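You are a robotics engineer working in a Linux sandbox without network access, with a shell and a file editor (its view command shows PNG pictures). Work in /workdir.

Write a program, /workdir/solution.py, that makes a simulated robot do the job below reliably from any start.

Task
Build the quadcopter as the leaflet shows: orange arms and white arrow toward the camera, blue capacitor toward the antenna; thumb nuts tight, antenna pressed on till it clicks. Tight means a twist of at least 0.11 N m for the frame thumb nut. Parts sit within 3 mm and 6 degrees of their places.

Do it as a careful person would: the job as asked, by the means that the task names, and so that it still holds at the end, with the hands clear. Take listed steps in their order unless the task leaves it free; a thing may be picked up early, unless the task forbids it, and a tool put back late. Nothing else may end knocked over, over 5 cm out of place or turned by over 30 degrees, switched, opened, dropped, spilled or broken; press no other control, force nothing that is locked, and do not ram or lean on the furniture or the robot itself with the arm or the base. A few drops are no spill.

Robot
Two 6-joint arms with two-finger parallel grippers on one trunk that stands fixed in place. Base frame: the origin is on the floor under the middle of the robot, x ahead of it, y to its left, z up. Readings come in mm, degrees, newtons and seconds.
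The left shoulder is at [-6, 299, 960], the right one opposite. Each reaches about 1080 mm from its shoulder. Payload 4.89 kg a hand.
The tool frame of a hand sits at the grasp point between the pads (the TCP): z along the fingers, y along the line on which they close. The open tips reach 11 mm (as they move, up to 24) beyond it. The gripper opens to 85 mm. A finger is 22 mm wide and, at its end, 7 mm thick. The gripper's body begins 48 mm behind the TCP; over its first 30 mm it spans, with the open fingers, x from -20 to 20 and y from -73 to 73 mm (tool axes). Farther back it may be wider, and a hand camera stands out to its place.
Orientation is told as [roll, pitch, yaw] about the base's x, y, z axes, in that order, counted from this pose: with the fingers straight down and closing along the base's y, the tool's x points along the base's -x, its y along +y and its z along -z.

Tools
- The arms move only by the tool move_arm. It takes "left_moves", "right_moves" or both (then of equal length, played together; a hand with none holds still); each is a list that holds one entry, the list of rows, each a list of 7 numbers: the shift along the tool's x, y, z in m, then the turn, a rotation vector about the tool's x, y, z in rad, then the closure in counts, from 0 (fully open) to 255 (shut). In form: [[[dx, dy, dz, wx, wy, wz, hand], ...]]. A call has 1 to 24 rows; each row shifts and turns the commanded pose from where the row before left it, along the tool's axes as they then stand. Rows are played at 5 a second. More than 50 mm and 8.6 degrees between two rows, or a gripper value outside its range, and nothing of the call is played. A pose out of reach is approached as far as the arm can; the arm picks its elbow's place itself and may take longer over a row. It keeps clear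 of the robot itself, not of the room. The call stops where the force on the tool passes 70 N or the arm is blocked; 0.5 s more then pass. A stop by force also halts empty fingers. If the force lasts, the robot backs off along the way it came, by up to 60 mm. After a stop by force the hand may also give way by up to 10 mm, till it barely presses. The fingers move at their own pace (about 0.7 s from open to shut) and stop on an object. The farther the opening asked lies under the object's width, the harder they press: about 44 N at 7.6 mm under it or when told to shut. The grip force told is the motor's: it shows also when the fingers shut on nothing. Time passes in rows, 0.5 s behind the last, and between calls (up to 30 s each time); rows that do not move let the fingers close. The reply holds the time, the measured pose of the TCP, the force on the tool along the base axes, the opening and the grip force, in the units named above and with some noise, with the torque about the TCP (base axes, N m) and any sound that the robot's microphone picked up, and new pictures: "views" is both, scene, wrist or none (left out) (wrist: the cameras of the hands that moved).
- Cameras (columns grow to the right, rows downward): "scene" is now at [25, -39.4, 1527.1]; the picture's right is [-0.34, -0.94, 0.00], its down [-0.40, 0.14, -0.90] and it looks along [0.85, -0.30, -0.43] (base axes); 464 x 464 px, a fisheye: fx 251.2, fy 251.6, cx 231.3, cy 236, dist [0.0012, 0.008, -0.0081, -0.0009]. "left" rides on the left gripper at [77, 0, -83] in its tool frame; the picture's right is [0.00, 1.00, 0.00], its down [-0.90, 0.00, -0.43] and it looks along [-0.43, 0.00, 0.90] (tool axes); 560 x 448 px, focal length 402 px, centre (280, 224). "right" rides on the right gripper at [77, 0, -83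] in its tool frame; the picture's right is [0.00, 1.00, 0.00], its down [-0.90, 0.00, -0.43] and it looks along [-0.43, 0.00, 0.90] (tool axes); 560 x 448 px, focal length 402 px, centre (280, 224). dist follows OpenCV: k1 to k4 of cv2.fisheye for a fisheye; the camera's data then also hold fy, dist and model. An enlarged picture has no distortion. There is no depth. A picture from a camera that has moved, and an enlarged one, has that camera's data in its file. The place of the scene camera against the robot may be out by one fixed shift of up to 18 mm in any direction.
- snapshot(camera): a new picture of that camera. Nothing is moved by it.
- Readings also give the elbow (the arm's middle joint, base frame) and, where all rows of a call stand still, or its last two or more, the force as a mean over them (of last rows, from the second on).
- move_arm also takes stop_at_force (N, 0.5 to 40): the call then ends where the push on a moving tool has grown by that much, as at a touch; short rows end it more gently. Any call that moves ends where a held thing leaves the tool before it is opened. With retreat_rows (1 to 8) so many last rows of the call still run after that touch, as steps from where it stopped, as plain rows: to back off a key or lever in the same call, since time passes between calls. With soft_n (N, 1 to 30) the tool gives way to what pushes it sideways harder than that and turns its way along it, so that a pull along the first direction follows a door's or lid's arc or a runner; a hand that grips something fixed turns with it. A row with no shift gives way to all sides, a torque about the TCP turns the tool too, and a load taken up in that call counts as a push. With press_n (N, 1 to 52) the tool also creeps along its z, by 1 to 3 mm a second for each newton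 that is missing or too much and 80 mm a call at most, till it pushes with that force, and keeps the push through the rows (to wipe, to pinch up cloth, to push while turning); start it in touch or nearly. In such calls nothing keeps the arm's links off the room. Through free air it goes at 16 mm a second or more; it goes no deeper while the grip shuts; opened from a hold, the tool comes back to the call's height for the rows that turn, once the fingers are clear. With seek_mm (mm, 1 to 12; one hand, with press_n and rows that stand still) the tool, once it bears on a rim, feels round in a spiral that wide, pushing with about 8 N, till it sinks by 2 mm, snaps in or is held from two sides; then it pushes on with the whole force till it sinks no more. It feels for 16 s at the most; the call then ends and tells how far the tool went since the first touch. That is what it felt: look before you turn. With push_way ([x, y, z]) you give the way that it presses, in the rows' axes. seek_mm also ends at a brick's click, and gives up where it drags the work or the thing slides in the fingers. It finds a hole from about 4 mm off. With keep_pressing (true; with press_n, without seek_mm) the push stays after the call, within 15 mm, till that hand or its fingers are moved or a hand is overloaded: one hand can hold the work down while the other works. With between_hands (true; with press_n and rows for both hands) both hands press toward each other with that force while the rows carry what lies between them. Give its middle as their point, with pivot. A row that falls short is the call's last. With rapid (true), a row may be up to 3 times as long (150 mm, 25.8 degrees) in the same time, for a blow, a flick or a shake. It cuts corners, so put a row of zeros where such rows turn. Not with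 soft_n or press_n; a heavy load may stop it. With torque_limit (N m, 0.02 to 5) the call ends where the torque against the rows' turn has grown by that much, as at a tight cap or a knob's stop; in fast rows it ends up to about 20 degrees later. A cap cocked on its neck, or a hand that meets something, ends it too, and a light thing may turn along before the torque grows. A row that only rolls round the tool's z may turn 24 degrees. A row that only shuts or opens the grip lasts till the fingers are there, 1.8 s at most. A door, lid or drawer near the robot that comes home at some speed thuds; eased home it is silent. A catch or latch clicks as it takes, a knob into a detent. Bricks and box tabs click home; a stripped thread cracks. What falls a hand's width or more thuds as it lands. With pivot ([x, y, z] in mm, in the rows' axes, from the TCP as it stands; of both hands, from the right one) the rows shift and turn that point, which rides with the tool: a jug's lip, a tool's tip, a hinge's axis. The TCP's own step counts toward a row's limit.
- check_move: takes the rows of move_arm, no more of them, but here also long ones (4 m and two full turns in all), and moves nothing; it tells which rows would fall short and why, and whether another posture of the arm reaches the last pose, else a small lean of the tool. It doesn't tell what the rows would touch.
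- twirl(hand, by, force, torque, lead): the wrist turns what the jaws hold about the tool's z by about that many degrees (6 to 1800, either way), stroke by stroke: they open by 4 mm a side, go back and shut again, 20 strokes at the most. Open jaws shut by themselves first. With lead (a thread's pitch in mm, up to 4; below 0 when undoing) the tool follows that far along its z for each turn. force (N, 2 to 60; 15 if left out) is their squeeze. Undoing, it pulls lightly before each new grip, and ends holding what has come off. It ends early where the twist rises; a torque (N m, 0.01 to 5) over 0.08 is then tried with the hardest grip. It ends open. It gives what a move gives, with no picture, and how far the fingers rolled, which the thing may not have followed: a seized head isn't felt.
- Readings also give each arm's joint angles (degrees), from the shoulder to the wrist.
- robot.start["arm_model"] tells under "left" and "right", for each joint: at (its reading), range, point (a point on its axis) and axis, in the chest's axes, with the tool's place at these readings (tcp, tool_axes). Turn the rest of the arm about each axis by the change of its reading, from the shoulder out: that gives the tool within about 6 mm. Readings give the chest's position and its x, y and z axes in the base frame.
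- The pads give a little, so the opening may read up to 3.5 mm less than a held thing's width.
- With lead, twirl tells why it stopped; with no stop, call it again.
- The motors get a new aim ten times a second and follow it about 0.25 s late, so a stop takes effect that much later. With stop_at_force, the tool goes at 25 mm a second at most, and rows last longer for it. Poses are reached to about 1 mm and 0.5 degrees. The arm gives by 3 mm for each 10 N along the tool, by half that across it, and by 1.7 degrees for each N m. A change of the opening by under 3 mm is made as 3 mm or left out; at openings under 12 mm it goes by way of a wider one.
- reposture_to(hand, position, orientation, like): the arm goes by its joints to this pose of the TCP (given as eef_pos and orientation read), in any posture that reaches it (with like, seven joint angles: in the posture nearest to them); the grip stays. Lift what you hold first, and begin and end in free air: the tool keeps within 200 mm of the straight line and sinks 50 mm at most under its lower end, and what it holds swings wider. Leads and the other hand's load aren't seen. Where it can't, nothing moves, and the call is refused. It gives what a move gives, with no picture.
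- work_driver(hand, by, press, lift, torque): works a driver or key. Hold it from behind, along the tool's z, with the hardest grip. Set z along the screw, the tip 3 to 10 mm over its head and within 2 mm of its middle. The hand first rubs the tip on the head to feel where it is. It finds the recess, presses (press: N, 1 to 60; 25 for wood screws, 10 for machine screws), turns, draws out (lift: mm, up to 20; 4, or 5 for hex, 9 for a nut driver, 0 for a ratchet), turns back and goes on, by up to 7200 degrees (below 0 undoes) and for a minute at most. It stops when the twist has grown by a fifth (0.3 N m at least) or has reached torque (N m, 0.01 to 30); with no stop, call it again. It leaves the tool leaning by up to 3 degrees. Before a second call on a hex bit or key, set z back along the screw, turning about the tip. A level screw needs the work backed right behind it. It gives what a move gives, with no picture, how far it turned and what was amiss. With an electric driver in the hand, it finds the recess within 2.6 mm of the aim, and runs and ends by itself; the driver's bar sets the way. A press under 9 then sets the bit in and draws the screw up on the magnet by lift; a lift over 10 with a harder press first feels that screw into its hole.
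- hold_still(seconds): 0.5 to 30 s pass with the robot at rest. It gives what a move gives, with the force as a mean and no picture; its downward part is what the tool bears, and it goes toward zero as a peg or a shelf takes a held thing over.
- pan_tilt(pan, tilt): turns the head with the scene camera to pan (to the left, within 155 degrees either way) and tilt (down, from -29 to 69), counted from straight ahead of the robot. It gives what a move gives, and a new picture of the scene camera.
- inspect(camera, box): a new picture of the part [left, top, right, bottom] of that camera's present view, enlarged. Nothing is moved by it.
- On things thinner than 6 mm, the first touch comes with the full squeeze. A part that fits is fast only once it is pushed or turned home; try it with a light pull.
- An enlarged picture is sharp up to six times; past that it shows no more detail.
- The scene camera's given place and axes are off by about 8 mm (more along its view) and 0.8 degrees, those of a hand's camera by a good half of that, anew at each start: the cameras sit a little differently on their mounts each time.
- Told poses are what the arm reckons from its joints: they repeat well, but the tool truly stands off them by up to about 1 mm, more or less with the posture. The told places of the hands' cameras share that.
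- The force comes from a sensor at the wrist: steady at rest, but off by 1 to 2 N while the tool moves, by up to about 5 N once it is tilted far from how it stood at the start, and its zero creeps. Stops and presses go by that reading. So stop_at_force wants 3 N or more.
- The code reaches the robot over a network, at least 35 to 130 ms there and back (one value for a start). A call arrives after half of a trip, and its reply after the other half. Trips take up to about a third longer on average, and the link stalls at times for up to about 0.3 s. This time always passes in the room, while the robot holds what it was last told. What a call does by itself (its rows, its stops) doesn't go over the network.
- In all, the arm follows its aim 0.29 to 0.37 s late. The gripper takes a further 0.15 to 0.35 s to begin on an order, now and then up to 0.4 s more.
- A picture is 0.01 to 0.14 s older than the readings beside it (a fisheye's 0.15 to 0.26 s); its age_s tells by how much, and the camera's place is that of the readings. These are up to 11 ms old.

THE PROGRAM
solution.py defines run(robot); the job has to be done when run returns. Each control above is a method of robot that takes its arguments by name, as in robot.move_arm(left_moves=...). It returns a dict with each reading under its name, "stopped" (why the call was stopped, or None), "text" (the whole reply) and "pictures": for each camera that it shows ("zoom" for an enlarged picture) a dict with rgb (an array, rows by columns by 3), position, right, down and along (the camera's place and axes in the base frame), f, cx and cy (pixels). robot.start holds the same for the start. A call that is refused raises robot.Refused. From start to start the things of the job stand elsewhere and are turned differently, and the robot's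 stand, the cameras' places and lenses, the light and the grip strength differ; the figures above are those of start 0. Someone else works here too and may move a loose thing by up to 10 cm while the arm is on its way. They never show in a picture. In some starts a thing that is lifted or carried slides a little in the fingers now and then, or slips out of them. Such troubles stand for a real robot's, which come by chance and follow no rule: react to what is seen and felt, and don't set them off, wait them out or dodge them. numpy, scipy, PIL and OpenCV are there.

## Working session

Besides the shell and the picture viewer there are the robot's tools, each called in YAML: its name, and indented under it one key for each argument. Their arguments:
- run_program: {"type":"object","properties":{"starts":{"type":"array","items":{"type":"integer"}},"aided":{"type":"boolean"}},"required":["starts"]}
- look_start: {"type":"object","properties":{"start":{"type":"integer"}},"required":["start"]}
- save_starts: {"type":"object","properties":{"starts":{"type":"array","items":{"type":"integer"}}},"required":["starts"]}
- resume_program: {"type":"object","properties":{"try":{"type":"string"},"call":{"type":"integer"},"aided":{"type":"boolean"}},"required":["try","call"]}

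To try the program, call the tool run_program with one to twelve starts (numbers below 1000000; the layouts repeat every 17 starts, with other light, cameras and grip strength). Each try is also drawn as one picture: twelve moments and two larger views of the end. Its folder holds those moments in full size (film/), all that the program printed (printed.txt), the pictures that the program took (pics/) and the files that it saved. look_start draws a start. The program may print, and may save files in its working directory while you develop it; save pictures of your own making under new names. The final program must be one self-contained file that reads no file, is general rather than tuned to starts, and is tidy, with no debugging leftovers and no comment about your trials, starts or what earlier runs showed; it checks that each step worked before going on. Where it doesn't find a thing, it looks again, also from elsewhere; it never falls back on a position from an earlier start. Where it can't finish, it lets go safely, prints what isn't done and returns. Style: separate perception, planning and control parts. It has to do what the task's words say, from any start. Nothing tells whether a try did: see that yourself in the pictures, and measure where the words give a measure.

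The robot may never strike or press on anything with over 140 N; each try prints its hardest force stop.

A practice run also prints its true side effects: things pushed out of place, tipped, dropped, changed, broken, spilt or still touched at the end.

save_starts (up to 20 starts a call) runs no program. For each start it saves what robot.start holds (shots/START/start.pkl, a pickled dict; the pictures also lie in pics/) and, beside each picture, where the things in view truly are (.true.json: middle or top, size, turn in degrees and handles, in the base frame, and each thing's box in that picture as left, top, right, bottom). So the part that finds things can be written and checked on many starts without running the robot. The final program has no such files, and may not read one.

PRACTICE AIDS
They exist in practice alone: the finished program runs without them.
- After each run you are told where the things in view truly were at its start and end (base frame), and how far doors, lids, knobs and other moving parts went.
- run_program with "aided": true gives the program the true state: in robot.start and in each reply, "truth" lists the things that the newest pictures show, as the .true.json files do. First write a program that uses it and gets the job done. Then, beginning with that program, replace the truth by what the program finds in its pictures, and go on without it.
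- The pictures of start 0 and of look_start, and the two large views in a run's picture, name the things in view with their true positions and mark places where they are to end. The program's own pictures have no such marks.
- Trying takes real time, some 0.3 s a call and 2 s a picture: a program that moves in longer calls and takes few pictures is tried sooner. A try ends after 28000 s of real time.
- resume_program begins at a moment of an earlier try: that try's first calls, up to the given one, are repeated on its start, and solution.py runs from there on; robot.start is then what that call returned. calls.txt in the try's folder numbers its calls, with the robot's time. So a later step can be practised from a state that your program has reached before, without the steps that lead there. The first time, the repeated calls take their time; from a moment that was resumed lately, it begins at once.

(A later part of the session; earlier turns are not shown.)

```bash
cd /workdir && ls -la . src dev && wc -l src/*.py && cat build.py && cat src/a_geometry.py src/b_shapes.py
```

```text
.:
total 116
drwxr-xr-x  8 agent agent  4096 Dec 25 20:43 .
drwxr-xr-x 22 root  root   4096 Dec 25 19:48 ..
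-rw-r--r--  1 agent agent   616 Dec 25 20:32 build.py
drwxr-xr-x  2 agent agent  4096 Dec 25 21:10 dev
drwxr-xr-x  2 agent agent  4096 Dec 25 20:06 pics
drwxr-xr-x 31 agent agent  4096 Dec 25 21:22 runs
drwxr-xr-x 19 agent agent  4096 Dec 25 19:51 shots
-rw-r--r--  1 agent agent   777 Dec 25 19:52 show_truth.py
-rw-r--r--  1 agent agent 71206 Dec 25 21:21 solution.py
drwxr-xr-x  2 agent agent  4096 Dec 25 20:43 src
drwxr-xr-x  3 agent agent  4096 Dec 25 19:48 start0

dev:
total 236
drwxr-xr-x 2 agent agent  4096 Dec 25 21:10 .
drwxr-xr-x 8 agent agent  4096 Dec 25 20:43 ..
-rw-r--r-- 1 agent agent  2326 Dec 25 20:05 ba0.py
-rw-r--r-- 1 agent agent   343 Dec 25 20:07 cal0.pkl
-rw-r--r-- 1 agent agent   453 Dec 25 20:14 cal0b.pkl
-rw-r--r-- 1 agent agent  2415 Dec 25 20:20 cal0c.pkl
-rw-r--r-- 1 agent agent  3402 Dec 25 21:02 devtools.py
-rw-r--r-- 1 agent agent  4858 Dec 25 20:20 dimfit.py
-rw-r--r-- 1 agent agent   878 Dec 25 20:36 draw.py
-rw-r--r-- 1 agent agent  1919 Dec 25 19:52 explore_lib.py
-rw-r--r-- 1 agent agent  1084 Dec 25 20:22 left0.pkl
-rw-r--r-- 1 agent agent 70427 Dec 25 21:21 lib.py
-rw-r--r-- 1 agent agent   627 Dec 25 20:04 look.py
-rw-r--r-- 1 agent agent   802 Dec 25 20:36 m.py
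-rw-r--r-- 1 agent agent   384 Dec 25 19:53 mont.py
-rw-r--r-- 1 agent agent  1953 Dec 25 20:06 off.py
-rw-r--r-- 1 agent agent  1082 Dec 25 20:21 right0.pkl
-rw-r--r-- 1 agent agent   213 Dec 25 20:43 st.py
-rw-r--r-- 1 agent agent 11248 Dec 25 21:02 state_in.py
-rw-r--r-- 1 agent agent  1382 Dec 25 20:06 t1.py
-rw-r--r-- 1 agent agent  1683 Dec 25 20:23 t10.py
-rw-r--r-- 1 agent agent   783 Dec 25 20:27 t11.py
-rw-r--r-- 1 agent agent   695 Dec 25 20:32 t12.py
-rw-r--r-- 1 agent agent   721 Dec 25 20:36 t13.py
-rw-r--r-- 1 agent agent   536 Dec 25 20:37 t14.py
-rw-r--r-- 1 agent agent   574 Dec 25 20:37 t15.py
-rw-r--r-- 1 agent agent  1014 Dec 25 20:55 t16.py
-rw-r--r-- 1 agent agent   844 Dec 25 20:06 t2.py
-rw-r--r-- 1 agent agent  1607 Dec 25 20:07 t3.py
-rw-r--r-- 1 agent agent  1043 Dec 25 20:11 t4.py
-rw-r--r-- 1 agent agent  1021 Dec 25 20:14 t5.py
-rw-r--r-- 1 agent agent  2281 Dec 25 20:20 t6.py
-rw-r--r-- 1 agent agent  4130 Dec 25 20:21 t7.py
-rw-r--r-- 1 agent agent  3485 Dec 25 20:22 t8.py
-rw-r--r-- 1 agent agent  1711 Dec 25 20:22 t9.py
-rw-r--r-- 1 agent agent  2885 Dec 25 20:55 x1.py
-rw-r--r-- 1 agent agent   812 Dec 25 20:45 x2.py
-rw-r--r-- 1 agent agent   777 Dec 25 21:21 x3.py

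src:
total 88
drwxr-xr-x 2 agent agent  4096 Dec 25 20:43 .
drwxr-xr-x 8 agent agent  4096 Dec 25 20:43 ..
-rw-r--r-- 1 agent agent  3272 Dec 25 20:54 a_geometry.py
-rw-r--r-- 1 agent agent 12940 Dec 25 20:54 b_shapes.py
-rw-r--r-- 1 agent agent  7119 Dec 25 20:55 bb_kinds.py
-rw-r--r-- 1 agent agent 14793 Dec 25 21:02 c_vision.py
-rw-r--r-- 1 agent agent  1931 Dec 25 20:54 d_bench.py
-rw-r--r-- 1 agent agent  3860 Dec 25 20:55 e_kinematics.py
-rw-r--r-- 1 agent agent 10226 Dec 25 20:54 f_planning.py
-rw-r--r-- 1 agent agent  5506 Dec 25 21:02 g_control.py
-rw-r--r-- 1 agent agent  7378 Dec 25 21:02 h_job.py
  109 src/a_geometry.py
  267 src/b_shapes.py
  144 src/bb_kinds.py
  283 src/c_vision.py
   49 src/d_bench.py
   67 src/e_kinematics.py
  199 src/f_planning.py
  117 src/g_control.py
  142 src/h_job.py
 1377 total
import glob,sys,re
# build.py            -> dev/lib.py
# build.py dev [files] -> solution.py with dev lines and extra files ; build.py final -> clean solution.py
src=''.join(open(f).read() for f in sorted(glob.glob('/workdir/src/*.py')))
tools=open('/workdir/dev/devtools.py').read()
open('/workdir/dev/lib.py','w').write(src+tools)
if sys.argv[1:2]==['dev']:
    open('/workdir/solution.py','w').write(src+tools+''.join('\n\n'+open(f).read() for f in sys.argv[2:]))
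if sys.argv[1:2]==['final']:
    open('/workdir/solution.py','w').write(''.join(l for l in src.splitlines(True) if not l.rstrip().endswith('#dev')))
"""Builds the quadcopter of the leaflet with a two-armed robot.

The right hand does all the fitting; the left hand passes over the parts that the right cannot reach.
Lengths are in mm, angles in degrees, poses are 4 x 4 matrices in the robot's base frame.

Sections: geometry, shapes of the parts, perception, planning, control, the job.
"""
import itertools
from dataclasses import dataclass, field
from functools import cached_property, lru_cache

import cv2
import numpy as np
from scipy import ndimage
from scipy.linalg import block_diag
from scipy.spatial import ConvexHull
from scipy.spatial.transform import Rotation


# ======================================================================================================
# Geometry
# ======================================================================================================

UP = np.array([0.0, 0.0, 1.0])
FINGERS_DOWN = np.diag([-1.0, 1.0, -1.0, 1.0])


def pose(position=(0, 0, 0), rotation=None):
    result = np.eye(4)
    result[:3, 3] = position
    if rotation is not None:
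        result[:3, :3] = rotation
    return result


def shift(x=0.0, y=0.0, z=0.0):
    return pose((x, y, z))


def raised(frame, height):
    return shift(z=height) @ frame


def turn(axis, degrees):
    """A turn about the axis named 'x', 'y' or 'z'."""
    i, j = {"x": (1, 2), "y": (2, 0), "z": (0, 1)}[axis]
    cos, sin = np.cos(np.radians(degrees)), np.sin(np.radians(degrees))
    result = np.eye(4)
    result[i, i], result[i, j], result[j, i], result[j, j] = cos, -sin, sin, cos
    return result


def from_vector(radians):
    return Rotation.from_rotvec(radians).as_matrix()


def to_vector(rotation):
    return Rotation.from_matrix(rotation[:3, :3]).as_rotvec()


def inverse(frame):
    return pose(-frame[:3, :3].T @ frame[:3, 3], frame[:3, :3].T)


def place(frame, points):
    """Points given in a frame, expressed in that frame's parent."""
    return np.asarray(points, float) @ frame[:3, :3].T + frame[:3, 3]


def place_all(frames, points):
    return points @ frames[:, :3, :3].transpose(0, 2, 1) + frames[:, None, :3, 3]


def unit(vectors):
    return vectors / np.maximum(np.linalg.norm(vectors, axis=-1, keepdims=True), 1e-12)


def heading(frame):
    return np.degrees(np.arctan2(frame[..., 1, 0], frame[..., 0, 0]))


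def lean(frame):
    """The angle between the frame's z axis and straight up."""
    return np.degrees(np.arccos(np.clip(frame[2, 2], -1, 1)))


def distance(a, b):
    return float(np.linalg.norm(a[:3, 3] - b[:3, 3]))


def angle_between(a, b):
    return float(np.degrees(np.linalg.norm(to_vector(a[:3, :3].T @ b[:3, :3]))))


def blend(a, b, share):
    """The pose that lies this share of the way from a to b."""
    rotation = a[:3, :3] @ from_vector(share * to_vector(a[:3, :3].T @ b[:3, :3]))
    return pose(a[:3, 3] + share * (b[:3, 3] - a[:3, 3]), rotation)


def aligning(source, target):
    """The smallest rotation that takes one direction to another."""
    axis = np.cross(source, target)
    return from_vector(unit(axis) * np.arctan2(np.linalg.norm(axis), source @ target))


def levelled(frame):
    """The frame, tipped by the least that sets its z axis straight up."""
    return pose(frame[:3, 3], aligning(frame[:3, 2], UP) @ frame[:3, :3])


# ======================================================================================================
# Shapes: every thing is a set of convex, coloured pieces
# ======================================================================================================

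TABLE_Z = 740.0
TRAY_FLOOR = 4.0
CORNERS = [(1, 1), (1, -1), (-1, -1), (-1, 1)]
STUDS = [(32.0 * a, 21.0 * b) for a, b in CORNERS]
STACK_PINS = [(15.25 * a, 15.25 * b) for a, b in CORNERS]
CAMERA_PINS = [(62.0, 11.5), (62.0, -11.5)]
SOCKET = (-82.0, 0.0)
MOTOR = (106.5, 0.0)
STUD_TOP = 55.0
PEG_SPACING = 15.0


class Piece:
    """A convex solid of one colour. Holes are convex outlines that run through it along z."""

    def __init__(self, vertices, colour, holes=(), traced=True):
        self.vertices = np.asarray(vertices, float)
        self.colour = colour
        self.holes = [np.asarray(hole, float) for hole in holes]
        self.traced = traced and colour != "metal"
        hull = ConvexHull(self.vertices)
        self.triangles = self.vertices[hull.simplices]
        self.planes = np.unique(hull.equations.round(5), axis=0)
        self.hole_planes = [ConvexHull(hole).equations for hole in self.holes]
        self.low, self.high = self.vertices.min(0), self.vertices.max(0)
        self.centre = (self.low + self.high) / 2
        self.radius = np.linalg.norm(self.vertices - self.centre, axis=1).max()

    def moved(self, frame, traced=True):
        """The piece at another pose, which has to be upright if the piece has holes."""
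        holes = [place(frame, at_height(hole, 0))[:, :2] for hole in self.holes]
        return Piece(place(frame, self.vertices), self.colour, holes, self.traced and traced)

    def entry(self, origin, rays):
        """How far along each unit ray the piece is met; infinite where it is missed."""
        result = np.full(len(rays), np.inf)
        offset = self.centre - origin
        near = np.flatnonzero((rays @ offset) ** 2 >= offset @ offset - self.radius ** 2)
        if not len(near):
            return result
        rays = rays[near]
        slope = rays @ self.planes[:, :3].T
        slope[np.abs(slope) < 1e-9] = 1e-9
        reach = -(self.planes[:, :3] @ origin + self.planes[:, 3]) / slope
        enters = np.where(slope < 0, reach, -np.inf).max(1)
        hit = (enters < np.where(slope > 0, reach, np.inf).min(1)) & (enters > 0)
        for planes in self.hole_planes:
            through = hit.copy()
            for z in (self.low[2], self.high[2]):
                spot = origin[:2] + rays[:, :2] * ((z - origin[2]) / (rays[:, 2:] + 1e-12))
                through &= (spot @ planes[:, :2].T + planes[:, 2]).max(1) < 0
            hit &= ~through
        result[near[hit]] = enters[hit]
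        return result

    def surface(self, spacing):
        """Points spread over the piece's faces."""
        points = [self.vertices]
        for a, b, c in self.triangles:
            steps = int(max(np.linalg.norm(b - a), np.linalg.norm(c - a), np.linalg.norm(c - b)) / spacing) + 1
            u, v = np.mgrid[:steps + 1, :steps + 1].reshape(2, -1) / steps
            inside = u + v <= 1 + 1e-9
            points.append(a + u[inside, None] * (b - a) + v[inside, None] * (c - a))
        return thinned(np.vstack(points), spacing * 0.7)


def thinned(points, spacing):
    cells = (points / spacing).round().astype(np.int64) @ (1, 1 << 20, 1 << 40)
    return points[np.unique(cells, return_index=True)[1]]


def circle(diameter, at=(0, 0), sides=20, start=0.0):
    angles = np.radians(start + np.arange(sides) * 360 / sides)
    return np.asarray(at) + diameter / 2 * np.c_[np.cos(angles), np.sin(angles)]


def rectangle(x0, x1, y0, y1):
    return np.array([(x0, y0), (x1, y0), (x1, y1), (x0, y1)], float)


def mirrored(upper_half):
    """A counter-clockwise outline from its corners with y > 0, listed from front to back."""
    upper_half = np.asarray(upper_half, float)
    return np.vstack([upper_half, upper_half[::-1] * (1, -1)])


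def rounded(outline, cut):
    """The outline with each corner bent round, from that far before it to that far behind it."""
    points = []
    cuts = np.broadcast_to(cut, len(outline))
    for before, corner, after, size in zip(np.roll(outline, 1, 0), outline, np.roll(outline, -1, 0), cuts):
        a, b = corner + size * unit(before - corner), corner + size * unit(after - corner)
        points += [(1 - t) ** 2 * a + 2 * t * (1 - t) * corner + t ** 2 * b for t in (0, 1 / 3, 2 / 3, 1)]
    return np.array(points)


def at_height(outline, z):
    return np.c_[outline, np.full(len(outline), float(z))]


def slab(outline, z0, z1, colour, holes=(), traced=True):
    return Piece(np.vstack([at_height(outline, z0), at_height(outline, z1)]), colour, holes, traced)


def box(x0, x1, y0, y1, z0, z1, colour, traced=True):
    return slab(rectangle(x0, x1, min(y0, y1), max(y0, y1)), z0, z1, colour, traced=traced)


def turned(profile, colour, at=(0, 0), traced=True):
    """A round piece from its (diameter, height) pairs."""
    return Piece(np.vstack([at_height(circle(d, at), z) for d, z in profile]), colour, traced=traced)


def bore(diameter, z, at=(0, 0)):
    """The dark mouth of a deep hole in a face at height z."""
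    return turned([(diameter, z - 0.02), (diameter, z + 0.02)], "bore", at)


def arrow(tail, neck, tip, shaft, head, z, colour):
    return [box(tail, neck, -shaft / 2, shaft / 2, z, z + 0.15, colour),
            slab(np.array([(neck, -head / 2), (tip, 0), (neck, head / 2)]), z, z + 0.15, colour)]


def bottom_plate_pieces():
    outline = rounded(mirrored([(78, 17.95), (40, 28.9), (-40, 28.9), (-92.9, 9.95)]), 6.9)
    windows = [rounded(rectangle(-8.1, 8.1, -9.1, 9.1), 4.2), rounded(rectangle(-68.1, -49.9, -5.1, 5.1), 4.2)]
    pieces = [slab(outline, 8.8, 10.8, "black", windows)] + arrow(49, 56, 63.1, 3.4, 9.9, 11.1, "orange")
    for x, y in STUDS:
        peg = (x - np.sign(x) * PEG_SPACING / 2 ** 0.5, y - np.sign(y) * PEG_SPACING / 2 ** 0.5)
        pieces += [turned([(14, 0), (14, 8.8)], "black", (x, y), traced=False),
                   turned([(4, 11), (4, 43.2)], "metal", (x, y)),
                   turned([(4.06, 43.2), (4.06, STUD_TOP - 1.2), (1.9, STUD_TOP)], "steel", (x, y)),
                   turned([(4, 11), (4, 14.3), (2, 15.6)], "metal", peg)]
    pieces += [turned([(3.6, 11), (3.6, 21.5), (1.6, 23)], "metal", at) for at in CAMERA_PINS]
    return pieces + [turned([(14, 0), (14, 8.8)], "black", (-80, 0), traced=False),
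                     slab(circle(11, SOCKET, 6, 30), 11.1, 14.8, "gold"),
                     turned([(6, 14.8), (6, 21.8), (4.6, 22.8)], "gold", SOCKET)]


def motor_arm_pieces(colour):
    root = rounded(mirrored([(35, 5.6), (10, 6.5), (-20.5, 6.5)]), [0.1, 5, 4.4, 4.4, 5, 0.1])
    sleeve = [at_height(rectangle(35, 63, -6.2, 6.2), z) for z in (0.1, 7)]
    return [slab(root, 0.15, 4.85, "black", [circle(4.45), circle(4.45, (-PEG_SPACING, 0))]),
            box(20, 35, -3.3, 3.3, 4.85, 7, "black"),
            Piece(np.vstack(sleeve + [at_height(rectangle(35.6, 62.4, -5.55, 5.55), 7.8)]), colour),
            slab(mirrored([(82, 6), (63, 5.8)]), 0.15, 4.85, "black"), box(63, 93, -3.3, 3.3, 4.85, 7, "black"),
            slab(np.vstack([[(82, 6), (82, -6)], circle(30, MOTOR)]), 0.15, 4.85, "black"),
            turned([(18, -11), (27.5, -1), (27.5, 0.15)], colour, MOTOR, traced=False),
            turned([(28.2, 4.85), (28.2, 20.6)], "black", MOTOR),
            turned([(28, 20.6), (25, 21.8)], "metal", MOTOR), turned([(5, 21.8), (5, 38)], "metal", MOTOR)]


def clamp_plate_pieces():
    holes = [circle(4.45, at) for at in STUDS] + [circle(16.2)]
    pieces = [slab(rounded(rectangle(-40.9, 40.9, -28.9, 28.9), 8.8), 0.2, 2.3, "black", holes)]
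    for at in STACK_PINS:
        pieces += [slab(circle(5.9, at, 6), 2.5, 5.5, "steel"),
                   turned([(3, 5.5), (3, 22.5), (1.4, 24)], "metal", at)]
    return pieces


def grommets(colour):
    pieces = []
    for at in STACK_PINS:
        pieces += [turned([(6.5, 0), (7.25, 1.2), (7.25, 3.2)], colour, at, traced=False),
                   turned([(7.25, 4.9), (7.25, 6.9), (6.5, 8)], colour, at), bore(3.8, 8, at)]
    return pieces


def speed_controller_pieces():
    can = turned([(8.7, 0), (9.7, 0.6), (9.7, 14.7), (8.7, 15.3)], "blue")
    return grommets("purple") + [
        slab(rounded(rectangle(-20.9, 20.9, -20.9, 20.9), 3.8), 3.3, 4.9, "green"),
        box(-10.4, 10.4, -16.9, 16.9, 4.9, 7.9, "red"), box(-11, 11, -17, 17, 0.2, 3.3, "black", traced=False),
        box(-11.5, 11.5, 17.5, 20.9, 4.9, 5, "metal"), box(-11.5, 11.5, -20.9, -17.5, 4.9, 5, "metal"),
        box(-23, -19, -2.5, 2.5, 4.9, 6, "metal"), can.moved(shift(-38.2, 0, 5.1) @ turn("y", 90))]


def flight_controller_pieces():
    return grommets("yellow") + arrow(2, 10, 18, 3.9, 11.2, 4.95, "white") + [
        slab(rounded(rectangle(-19.45, 19.45, -19.45, 19.45), 4), 3.3, 4.95, "blue"),
        box(-10, 0, -5, 5, 4.95, 6, "black"), box(-17, -11.8, -8.2, 8.2, 4.95, 5.5, "metal"),
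        box(-6, 6, 14, 18.9, 4.95, 7.85, "white"), box(-4.4, 4.4, -19.3, -12.3, 4.95, 8, "metal"),
        box(-11, 11, -15, 15, 0.2, 3.3, "black", traced=False)]


def nose_camera_pieces():
    lens = turned([(13.5, -1), (16, 4), (16, 8.6), (12, 11.3)], "black")
    pieces = [box(-9.9, 7.6, -16, 16, 0, 4.8, "crimson"), box(-8.9, 4.8, -9.4, 9.4, 4.8, 24.6, "black"),
              lens.moved(shift(6, 0, 16.3) @ turn("y", 75))]
    for side in (1, -1):
        pieces += [slab(rounded(rectangle(-10, 6.9, *sorted((9.4 * side, 16 * side))), 1.2), 4.8, 24, "crimson"),
                   bore(4.3, 24, (0, 11.6 * side))]
    return pieces


def standoff_pieces():
    return [turned([(10.2, 0), (11, 0.5), (11, 27.5), (10.2, 28)], "red")]


def top_plate_pieces():
    outline = rounded(mirrored([(67.9, 16.9), (40, 28.9), (-40, 28.9), (-67.9, 16.9)]), 6.8)
    holes = [circle(4.45, at) for at in STUDS]
    holes += [rounded(rectangle(-10.9, 10.9, y - 1.6, y + 1.6), 1.2) for y in (22.5, -22.5)]
    holes += [rounded(rectangle(x - 4.55, x + 4.55, -8.05, 8.05), 3.2) for x in (56.4, -56.4)]
    return [slab(outline, 0.2, 2.3, "black", holes), box(-45.8, 45.8, -9.9, 9.9, 2.5, 3.75, "grey")]


def nut_pieces():
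    return [turned([(13, 0), (13, 2.8)], "gold"), turned([(17.9, 2.8), (17.9, 11.9)], "gold"),
            bore(4.15, 11.9), bore(4.15, 0)]


def antenna_pieces():
    return [turned([(12.5, 0), (12.5, 9)], "gold"), turned([(12, 9), (12, 18), (6, 20)], "black"),
            turned([(5.1, 20), (5.1, 53)], "black"),
            turned([(6.3, 53), (17.7, 57.4), (17.7, 69.9), (14.6, 72)], "red")]


def tray_pieces(length, ribs, pegs=()):
    """A tray whose x axis points away from the robot, with its label at the near side."""
    a, b, rim = 112, length / 2, 10.5
    pieces = [slab(rounded(rectangle(-a, a, -b, b), 8), 0, TRAY_FLOOR, "tray"),
              box(-104, -94, -46, 46, TRAY_FLOOR, TRAY_FLOOR + 0.2, "metal")]
    pieces += [box(4 - a, a - 4, side * (b - 3.5), side * b, TRAY_FLOOR, rim, "tray") for side in (1, -1)]
    pieces += [box(x, x + 3.5, 4 - b, b - 4, TRAY_FLOOR, rim, "tray") for x in (-a, a - 3.5)]
    pieces += [box(x - p, x + p, y - q, y + q, TRAY_FLOOR, top, "tray") for x, y, p, q, top in ribs]
    return pieces + [turned([(4, TRAY_FLOOR), (4, 16)], "tray", at) for at in pegs]


def leaflet_pieces():
    """The standing leaflet, with its origin in the middle of its lower front edge."""
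    return [Piece([(x, y, z) for y in (210, -210) for x, z in ((0, 0), (120, 265), (193, 0))], "white")]


FINGER_WIDTH = 22.0
FULLY_OPEN = 85.2


def fingertip(opening):
    """How far the fingers' ends lie beyond the TCP."""
    return float(np.interp(opening, [0, 11, 18.5, 32.5, 45, 58.5, 72.5, 85.2],
                           [24.3, 24.6, 24.5, 23.6, 21.9, 19.6, 15.7, 11.1]))


def hand_pieces(opening, closing_to=None):
    """The gripper in its tool frame: two pads, their links, and the housings of the drive and the camera.
    With closing_to, the pads fill the room that they sweep."""
    half, edge = opening / 2, FINGER_WIDTH / 2
    closing_to = opening if closing_to is None else closing_to
    pads, links = [], []
    for side in (1, -1):
        def level(x, inner, outer, z):
            return [(a * x, side * y, z) for a in (1, -1) for y in (inner, outer)]
        tip, root = fingertip(closing_to), fingertip(opening) - 37
        pads.append(Piece(level(edge, closing_to / 2, half + 7, tip) + level(edge, closing_to / 2, half + 14, root),
                          "hand"))
        links.append(Piece(level(14, half + 2, half + 17, root) + level(20, half + 2, half + 31, root - 22)
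                           + level(20, 5, half / 2 + 52, -78), "hand"))
    return pads + links + [box(-38, 38, -44, 44, -150, -62, "hand"), box(38, 105, -28, 28, -125, -62, "hand"),
                           turned([(125, -300), (125, -140)], "hand")]
```

```bash
cd /workdir && cat src/bb_kinds.py src/c_vision.py
```

```text
class Shape:
    """Pieces that belong together."""

    def __init__(self, pieces):
        self.pieces = pieces
        self.vertices = np.vstack([piece.vertices for piece in pieces])
        self.low, self.high = self.vertices.min(0), self.vertices.max(0)
        self.centre = (self.low + self.high) / 2
        self.radius = np.linalg.norm(self.vertices - self.centre, axis=1).max()

    @cached_property
    def skin(self):
        return thinned(np.vstack([piece.surface(1.2) for piece in self.pieces]), 0.8)

    @cached_property
    def rough_skin(self):
        return thinned(self.skin, 4.0)


@dataclass(eq=False)
class Body:
    """A shape at a pose."""
    shape: Shape
    pose: np.ndarray

    @property
    def pieces(self):
        return self.shape.pieces

    @property
    def centre(self):
        return place(self.pose, self.shape.centre)

    def at(self, new_pose):
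        return Body(self.shape, new_pose)

    def vertices(self):
        return place(self.pose, self.shape.vertices)

    def crossed_by(self, origin, rays):
        """Whether any of the unit rays, given in the body's frame, comes near it."""
        offset = self.shape.centre - origin
        return bool(((rays @ offset) ** 2 >= offset @ offset - self.shape.radius ** 2).any())


# ======================================================================================================
# The kit: how each part is gripped, how it may lie, and where it goes
# ======================================================================================================

@dataclass(eq=False)
class Grip:
    tool: np.ndarray    # the tool's pose in the part's frame
    width: float
    cost: float
    fits: bool          # whether the part can be fitted with it, or only moved


def grips(width, spots, tilts=(0, 15, 30), sides=(0, 180), frame=np.eye(4), fits=True):
    """Grips that close along the y axis of a frame on the part. Each spot is the x and z of the fingertips and
    a cost. The hand may lean by the tilts in the plane of its pads, with its camera on either side."""
    found = []
    for (x, z, cost), side, tilt in itertools.product(spots, sides, sorted({*tilts, *(-t for t in tilts)})):
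        tips = frame @ shift(x, 0, z + 6 * np.sin(np.radians(abs(tilt)))) @ turn("z", side)
        tool = tips @ turn("y", tilt) @ FINGERS_DOWN @ shift(z=-fingertip(width))
        found.append(Grip(tool, width, cost + abs(tilt) / 12 + (tilt < 0) * 0.3 + (side != 0) * 0.7, fits))
    return found


class Kind(Shape):
    """A kind of part. Turns are the moves that leave it looking and fitting the same; rests are the ways in
    which it can lie on a flat floor, the proper one first; slide is how far it goes down over its pins;
    perch is how high above the floor it may be expected, for parts that lie on ribs or on other parts."""

    def __init__(self, name, pieces, key_colour, grip_list=(), slide=0.0, turns=(np.eye(4),), rests=(np.eye(4),),
                 perch=0.0):
        super().__init__(pieces)
        self.name, self.key_colour, self.grips, self.slide, self.perch = name, key_colour, grip_list, slide, perch
        self.turns = np.array(turns)
        self.rests = [raised(rest, -place(rest, self.vertices)[:, 2].min()) for rest in rests]
        self.round = len(turns) > 2


HALF_TURNS = [np.eye(4), turn("z", 180)]
ROUND = [turn("z", angle) for angle in range(0, 360, 15)]
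SHALLOW, STEEP = (0, 10, 20, 30), (0, 15, 30, 45)
PLATE_DEPTHS = ((-3, 0), (-1, 0.6), (0.8, 2.5))


def motor_arm(colour):
    by_motor = [grips(28, [(0, 11, 3)], STEEP, [0], shift(*MOTOR) @ spin, fits=False) for spin in ROUND[::2]]
    by_bar = grips(12.4, [(49, -3, 0), (49, 0.8, 0.8)]) + grips(12, [(72, -2, 2.5), (24, 0.8, 2.5)])
    return Kind(f"{colour} motor arm", motor_arm_pieces(colour), colour, sum(by_motor, by_bar), slide=44,
                rests=[turn("y", -5.2)], perch=2)


BOTTOM_PLATE = Kind("bottom plate", bottom_plate_pieces(), "orange", grips(58, [(0, 4, 0), (0, 7, 1)], STEEP))
ORANGE_ARM, TEAL_ARM = motor_arm("orange"), motor_arm("teal")
CLAMP_PLATE = Kind("clamp plate", clamp_plate_pieces(), "black",
                   grips(58, [(x, z, abs(x) / 12 + cost) for x in (0, 10, -10, 20, -20) for z, cost in PLATE_DEPTHS],
                         SHALLOW, [0]), slide=39, turns=HALF_TURNS, perch=9)
SPEED_CONTROLLER = Kind("speed controller", speed_controller_pieces(), "red",
                        grips(42, [(x, 1, abs(x) / 6) for x in (0, 7, -7)], SHALLOW), slide=18.5)
FLIGHT_CONTROLLER = Kind("flight controller", flight_controller_pieces(), "blue",
                         grips(39, [(x, 1, abs(x) / 6) for x in (0, 7, -7)], SHALLOW)
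                         + grips(39, [(0, 1, 0.5), (0, 2.7, 1.5)], SHALLOW, frame=turn("z", 90)), slide=10.5)
NOSE_CAMERA = Kind("nose camera", nose_camera_pieces(), "crimson",
                   grips(32, [(-1.5, 6, 0), (-1.5, 11, 0.4), (3, 11, 1)], STEEP), slide=12)
STANDOFF = Kind("standoff", standoff_pieces(), "red",
                grips(10.5, [(0, 13, 0), (0, 19, 0.8), (5, 15, 1), (-5, 15, 1)], STEEP, [0])
                + grips(10.5, [(3.3, 8, 1), (-3.3, 8, 1)], [45], [0], fits=False), slide=36.5,
                turns=ROUND + [shift(z=28) @ turn("x", 180) @ spin for spin in ROUND],
                rests=[np.eye(4), turn("y", 90)])
TOP_PLATE = Kind("top plate", top_plate_pieces(), "grey",
                 grips(58, [(x, z, abs(x) / 15 + cost) for x in (0, 12, -12, 25, -25) for z, cost in PLATE_DEPTHS],
                       SHALLOW, [0]), slide=8.5, turns=HALF_TURNS, perch=9)
NUT = Kind("thumb nut", nut_pieces(), "gold",
           grips(17, [(0, 3, 0)], [0], [0])
           + grips(17, [(0, 3, 0.1), (5, 3, 0.8), (-5, 3, 0.8), (0, 7.5, 2)], STEEP, [0], fits=False),
           slide=6, turns=ROUND)
ANTENNA = Kind("antenna", antenna_pieces(), "red", grips(17.6, [(0, 53, 0)], STEEP, [0]), slide=8, turns=ROUND,
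               rests=[np.eye(4), turn("y", 87.5)])

ARM_TRAY = Kind("arm tray", tray_pieces(270, [(x, -4.5, 14, 3.5, 15) for x in (-67.5, -17.5, 32.5, 82.5)]), "tray")
PLATE_TRAY = Kind("plate tray", tray_pieces(280, [(56, y, 17.5, 3.5, 13) for y in (14, -24.5)]
                                            + [(x, -106, 3.5, 20, 13) for x in (-30, 40)],
                                            [(-25.5, y) for y in (107.5, 61, 14.5, -31)]), "tray")
LEAFLET = Kind("leaflet", leaflet_pieces(), "white")

# The steps of the leaflet: each part with its seat in the bottom plate's frame.
LEAFLET_STEPS = [
    *[(ORANGE_ARM if x > 0 else TEAL_ARM, shift(x, y, 11) @ turn("z", np.sign(y) * (45 if x > 0 else 135)))
      for x, y in STUDS],
    (CLAMP_PLATE, shift(z=16)),
    (SPEED_CONTROLLER, shift(z=21.5)),
    (FLIGHT_CONTROLLER, shift(z=29.5)),
    (NOSE_CAMERA, shift(CAMERA_PINS[0][0], 0, 11)),
    *[(STANDOFF, shift(x, y, 18.5)) for x, y in STUDS],
    (TOP_PLATE, shift(z=46.5)),
    *[(NUT, shift(*STUDS[corner], 49)) for corner in (0, 2, 1, 3)],
    (ANTENNA, shift(*SOCKET, 15)),
]
FINISHED_DRONE = Shape(BOTTOM_PLATE.pieces + [p.moved(seat) for kind, seat in LEAFLET_STEPS for p in kind.pieces])


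# ======================================================================================================
# Perception
# ======================================================================================================

# How the surfaces look once the camera's colour cast is taken out; the first shade is the usual one.
SHADES = {
    "mat": [(78, 118, 97), (42, 68, 55)],
    "tray": [(178, 170, 150), (110, 104, 90)],
    "black": [(55, 56, 58), (28, 29, 30), (85, 86, 90)],
    "grey": [(140, 142, 150)],
    "white": [(225, 226, 225)],
    "steel": [(205, 205, 205), (150, 150, 148)],
    "orange": [(235, 130, 58), (170, 90, 40)],
    "teal": [(55, 180, 185), (35, 125, 128)],
    "red": [(175, 38, 34), (105, 22, 20), (235, 75, 68)],
    "crimson": [(200, 42, 80), (130, 25, 52), (235, 90, 125)],
    "gold": [(190, 150, 45), (115, 90, 25), (250, 228, 120)],
    "yellow": [(230, 195, 60)],
    "purple": [(125, 65, 185), (80, 40, 125)],
    "blue": [(58, 78, 135), (38, 50, 88)],
    "green": [(55, 112, 75)],
}
ALIKE = [{"gold", "yellow"}, {"mat", "green"}, {"white", "steel", "grey"}]
COLOUR_AXES = np.array([[1 / 3, 1 / 3, 1 / 3], [1, -1, 0], [0.5, 0.5, -1]]) * [[0.6], [1], [1]]


def tone(rgb):
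    """Brightness and two colour opponents; their differences do not depend on exposure or colour cast."""
    return np.log(np.asarray(rgb, np.float32) + 12) @ COLOUR_AXES.T.astype(np.float32)


def colour_step(inside, outside):
    """The direction in which the tone changes on passing from the outside colour to the inside one."""
    if "bore" in (inside, outside):
        return np.array([-1.0 if inside == "bore" else 1.0, 0, 0])
    beyond = tone([SHADES["mat"][0], SHADES["tray"][0]]).mean(0) if outside is None else tone(SHADES[outside][0])
    return unit(tone(SHADES[inside][0]) - beyond)


PICTURE = np.array([560.0, 448.0])
FOCAL = 401.5
CAMERA_MOUNT = shift(76.7, 0, -82.9) @ turn("y", -25.5) @ turn("z", 90)


@dataclass
class Eye:
    """What has been learnt about a hand's camera: how it sits on its mount, and its colour cast."""
    error: np.ndarray = field(default_factory=lambda: np.eye(4))
    gains: np.ndarray = field(default_factory=lambda: np.ones(3))


class View:
    """A picture, the place of the camera that took it, and the hand as it stood in the way."""

    def __init__(self, picture, eye, hand):
        left, _, right = np.linalg.svd(np.stack([picture[k] for k in ("right", "down", "along")], 1))
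        self.told = pose(picture["position"], left @ right)
        self.eye = eye
        self.focal = float(picture["f"])
        self.centre = np.array([picture["cx"], picture["cy"]]) - 0.5
        self.rgb = cv2.GaussianBlur(picture["rgb"].astype(np.float32) * np.float32(eye.gains), (0, 0), 0.7)
        self.size = np.array(self.rgb.shape[1::-1])
        self.hand = hand
        self._likeness = None

    @property
    def pose(self):
        return self.told @ self.eye.error

    def project(self, points):
        local = place(inverse(self.pose), points)
        return self.centre + self.focal * local[..., :2] / np.maximum(local[..., 2:], 1.0)

    def rays(self, pixels):
        local = np.concatenate([(pixels - self.centre) / self.focal, np.ones(pixels.shape[:-1] + (1,))], -1)
        return unit(local) @ self.pose[:3, :3].T

    def on_plane(self, pixels, z):
        rays = self.rays(pixels)
        return self.pose[:3, 3] + rays * (z - self.pose[2, 3]) / np.minimum(rays[..., 2:], -1e-3)

    def holds(self, pixels, border=0):
        return ((pixels >= border) & (pixels <= self.size - 1 - border)).all(-1)

    def cast(self, pixels, bodies):
        """For each pixel: the range of what is met first, and its piece (None where nothing is)."""
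        rays = self.rays(pixels)
        nearest, met = np.full(len(rays), np.inf), np.full(len(rays), None, object)
        for body in bodies:
            origin, local = place(inverse(body.pose), self.pose[:3, 3]), rays @ body.pose[:3, :3]
            if not body.crossed_by(origin, local):
                continue
            for piece in body.pieces:
                reach = piece.entry(origin, local)
                closer = reach < nearest
                nearest[closer], met[closer] = reach[closer], piece
        return nearest, met

    def hand_mask(self, margin):
        mask = np.zeros(self.rgb.shape[:2], np.uint8)
        for piece in self.hand.pieces:
            corners = np.clip(self.project(place(self.hand.pose, piece.vertices)), -2e4, 2e4)
            cv2.fillConvexPoly(mask, cv2.convexHull(corners.astype(np.int32)), 1)
        return cv2.dilate(mask, np.ones((2 * margin + 1,) * 2, np.uint8)) > 0

    def likeness(self, colour):
        """For each pixel, the chance that it shows this colour."""
        if self._likeness is None:
            tones, weights = tone(self.rgb), {}
            for name, shades in SHADES.items():
                gaps = [(((tones - tone(shade)) / (0.17, 0.11, 0.13)) ** 2).sum(-1) for shade in shades]
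                weights[name] = (1 + np.min(gaps, 0) / 4) ** -4
            total = sum(weights.values()) + 1e-3
            self._likeness = {name: (weight / total).astype(np.float32) for name, weight in weights.items()}
        return sum(self._likeness[name] for name in next((group for group in ALIKE if colour in group), {colour}))


@dataclass
class Contour:
    """Points of a body's colour edges as one view should show them."""
    points: np.ndarray      # in the body's frame
    normals: np.ndarray     # in the picture, pointing out of the piece
    steps: np.ndarray       # the change of tone to expect
    weights: np.ndarray


def rims(piece, frame, view):
    """The closed lines that may show as edges: each with the sense of its outward normal, and whether it is
    the crease between a plate's lit top and its darker side."""
    pixels = view.project(place(frame, piece.vertices)).astype(np.float32)
    yield piece.vertices[cv2.convexHull(pixels, returnPoints=False).ravel()], 1, False
    if piece.holes:
        yield piece.vertices[piece.vertices[:, 2] == piece.high[2]], 1, True
    for hole in piece.holes:
        yield at_height(hole, piece.low[2]), -1, False
        yield at_height(hole, piece.high[2]), -1, False
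        yield at_height(hole, piece.high[2]), -1, True


def expected_contour(view, body, others=(), spacing=5.0):
    """Walks round each piece and keeps the stretches that are in plain sight and part two colours."""
    points, normals, owners, creases = [], [], [], []
    for piece in (piece for piece in body.pieces if piece.traced):
        for line, sense, crease in rims(piece, body.pose, view):
            line = np.vstack([line, line[:1]])
            pixels = view.project(place(body.pose, line))
            sides = np.diff(pixels, axis=0)
            run = np.r_[0, np.cumsum(np.linalg.norm(sides, axis=1) + 1e-9)]
            count = int(np.clip(run[-1] / spacing, 8, 1500))
            marks = (np.arange(count) + 0.5) * run[-1] / count
            side = np.searchsorted(run, marks) - 1
            share = (marks - run[side]) / (run[side + 1] - run[side])
            area = (pixels[:-1, 0] * sides[:, 1] - pixels[:-1, 1] * sides[:, 0]).sum()
            points.append(line[side] + share[:, None] * (line[side + 1] - line[side]))
            normals.append(unit(sides[side, ::-1] * (1, -1)) * np.sign(area) * sense)
            owners += [piece] * count
            creases += [crease] * count
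    pixels = view.project(place(body.pose, np.vstack(points)))
    shown = view.holds(pixels, 4)
    points, normals, pixels = np.vstack(points)[shown], np.vstack(normals)[shown], pixels[shown]
    owners, creases = np.array(owners, object)[shown], np.array(creases)[shown]
    ranges = np.linalg.norm(place(body.pose, points) - view.pose[:3, 3], axis=1)
    probes = np.vstack([pixels + step * normals for step in (-0.6, 0.6, -2.5, 2.5)])
    reach, met = (a.reshape(4, -1) for a in view.cast(probes, [body, view.hand, *others]))
    keep, steps = [], []
    for i, piece in enumerate(owners):
        inside, outside, deep_inside, far_outside = (None if m is None else m.colour for m in met[:, i])
        plain = met[0, i] is piece and deep_inside == inside and reach[1, i] > ranges[i] - 0.5
        if plain and creases[i] and met[3, i] is piece:
            keep.append(i)
            steps.append((inside, "bore"))
        elif plain and not creases[i] and not {outside, far_outside} & {inside, "metal", "hand"}:
            keep.append(i)
            steps.append((inside, outside))
    table = {pair: colour_step(*pair) for pair in set(steps)}
    weights = np.minimum(spacing * ranges[keep] / view.focal / 3.0, 1.0)
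    return Contour(points[keep], normals[keep], np.array([table[pair] for pair in steps]).reshape(-1, 3), weights)


def find_edges(view, frame, contour, reach):
    """Looks along each normal for the expected change of tone; gives the pixels and which were found."""
    world = place(frame, contour.points)
    pixels = view.project(world)
    scale = view.focal / np.linalg.norm(world - view.pose[:3, 3], axis=1)
    limit = np.maximum(reach * scale, 2.0)
    span = int(min(limit.max(), 70)) + 4
    offsets = np.arange(-span, span + 1)
    profile = 0
    for aside in (-1.5, 0, 1.5):
        middle = pixels + aside * contour.normals[:, ::-1] * (1, -1)
        grid = (middle[:, None] + offsets[:, None] * contour.normals[:, None]).astype(np.float32)
        profile = profile + cv2.remap(view.rgb, grid, None, cv2.INTER_LINEAR, borderMode=cv2.BORDER_REPLICATE) / 3
    along = np.einsum("nkc,nc->nk", tone(profile), contour.steps)
    contrast = along[:, :-4] - along[:, 4:]
    slope = np.linalg.norm(profile[:, 2:] - profile[:, :-2], axis=2)
    before, here, after, offsets = slope[:, :-2], slope[:, 1:-1], slope[:, 2:], offsets[2:-2]
    valid = (here >= before) & (here > after) & (contrast > 0.07) & (np.abs(offsets) <= limit[:, None])
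    merit = valid * np.minimum(contrast, 0.4) * np.exp(-0.7 * (offsets / limit[:, None]) ** 2)
    best = (np.arange(len(merit)), merit.argmax(1))
    bend = np.minimum(before[best] - 2 * here[best] + after[best], -1e-6)
    offset = offsets[best[1]] + np.clip(0.5 * (before[best] - after[best]) / bend, -0.5, 0.5)
    return pixels + offset[:, None] * contour.normals, merit[best] > 0, np.minimum(contrast[best] / 0.25, 1.0)


def edge_terms(view, frame, contour, targets):
    """Edge misses in mm, how they change with a shift and turn of the body and of the camera, and mm per pixel."""
    world = place(frame, contour.points)
    local = (world - view.pose[:3, 3]) @ view.pose[:3, :3]
    pixel_size = local[:, 2] / view.focal
    misses = ((view.project(world) - targets) * contour.normals).sum(1) * pixel_size
    in_camera = np.c_[contour.normals, -(contour.normals * local[:, :2]).sum(1) / local[:, 2]]
    in_world = in_camera @ view.pose[:3, :3].T
    by_body = np.c_[in_world, np.cross(world - frame[:3, 3], in_world)]
    return misses, by_body, -np.c_[in_camera, np.cross(local, in_camera)], pixel_size


def belief(shifts, turns, axes=np.eye(3)):
    """How firmly a pose is held to its guess, from the doubt in mm along and in degrees about these axes."""
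    frame = np.kron(np.eye(2), axes[:3, :3])
    return frame @ np.diag(np.r_[np.broadcast_to(shifts, 3), np.radians(np.broadcast_to(turns, 3))] ** -2.0) @ frame.T


MOUNT_BELIEF = belief((3, 3, 7), 0.5)
SWELL = 0.4     # pixels


def departure(frame, guess):
    return np.r_[frame[:3, 3] - guess[:3, 3], to_vector(frame[:3, :3] @ guess[:3, :3].T)]


@dataclass
class Fit:
    pose: np.ndarray
    support: float      # the share of the expected edges that lie where they should
    length: float       # how much edge that is, in mm
    doubt: np.ndarray   # the standard errors of the pose


def fit_bodies(bodies, views, beliefs, reaches, others=(), calibrate=False):
    """Moves the bodies till their edges match the views. With calibrate, the camera's mount is fitted too.
    Blur and bevels make things look a little fatter or thinner, so each body's swell is fitted as well."""
    guesses, frames, swells = [body.pose for body in bodies], [body.pose for body in bodies], np.zeros(len(bodies))
    eye, count = views[0].eye, 6 * len(bodies)
    prior = block_diag(*beliefs, MOUNT_BELIEF * (1 if calibrate else 1e12), np.eye(len(bodies)) / SWELL ** 2)
    for reach in reaches:
        matches = []
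        for view, (k, body) in itertools.product(views, enumerate(bodies)):
            rest = [other.at(frame) for other, frame in zip(bodies, frames) if other is not body]
            contour = expected_contour(view, body.at(frames[k]), [*rest, *others], 5.0 if reach < 1.5 else 8.0)
            if len(contour.points):
                matches.append((view, k, contour, *find_edges(view, frames[k], contour, reach)))
        for narrowing in (0.6, 0.4, 0.3, 0.2, 0.2):
            drift = [departure(frame, guess) for frame, guess in zip(frames, guesses)]
            normal = prior.copy()
            pull = prior @ np.r_[np.ravel(drift), departure(eye.error, np.eye(4)) * calibrate, swells]
            agreed, expected = np.zeros(len(bodies)), np.full(len(bodies), 1e-6)
            for view, k, contour, targets, found, clarity in matches:
                misses, by_body, by_camera, pixel_size = edge_terms(view, frames[k], contour, targets)
                misses += swells[k] * pixel_size
                noise = np.hypot(0.12, 0.4 * pixel_size)
                weight = found * clarity * contour.weights / (1 + (misses / np.maximum(narrowing * reach, noise)) ** 2)
                jacobian = np.zeros((len(misses), len(prior)))
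                jacobian[:, 6 * k:6 * k + 6], jacobian[:, count:count + 6] = by_body, by_camera
                jacobian[:, count + 6 + k] = pixel_size
                normal += jacobian.T @ (jacobian * (weight / noise ** 2)[:, None])
                pull += jacobian.T @ (weight / noise ** 2 * misses)
                agreed[k] += contour.weights[found & (np.abs(misses) < 2.5 * noise)].sum()
                expected[k] += contour.weights.sum()
            step = -np.linalg.solve(normal, pull)
            *steps, mount_step = step[:count + 6].reshape(-1, 6)
            frames = [pose(f[:3, 3] + s[:3], from_vector(s[3:]) @ f[:3, :3]) for f, s in zip(frames, steps)]
            swells += step[count + 6:]
            if calibrate:
                eye.error = eye.error @ pose(mount_step[:3], from_vector(mount_step[3:]))
    doubts = np.sqrt(np.diag(np.linalg.inv(normal)))[:count].reshape(-1, 6)
    DEV['swell'] = swells  #dev
    return [Fit(f, a / e, 3 * a, d) for f, a, e, d in zip(frames, agreed, expected, doubts)]


def fit_body(body, views, firmness, reaches, others=()):
    return fit_bodies([body], views, [firmness], reaches, others)[0]
```

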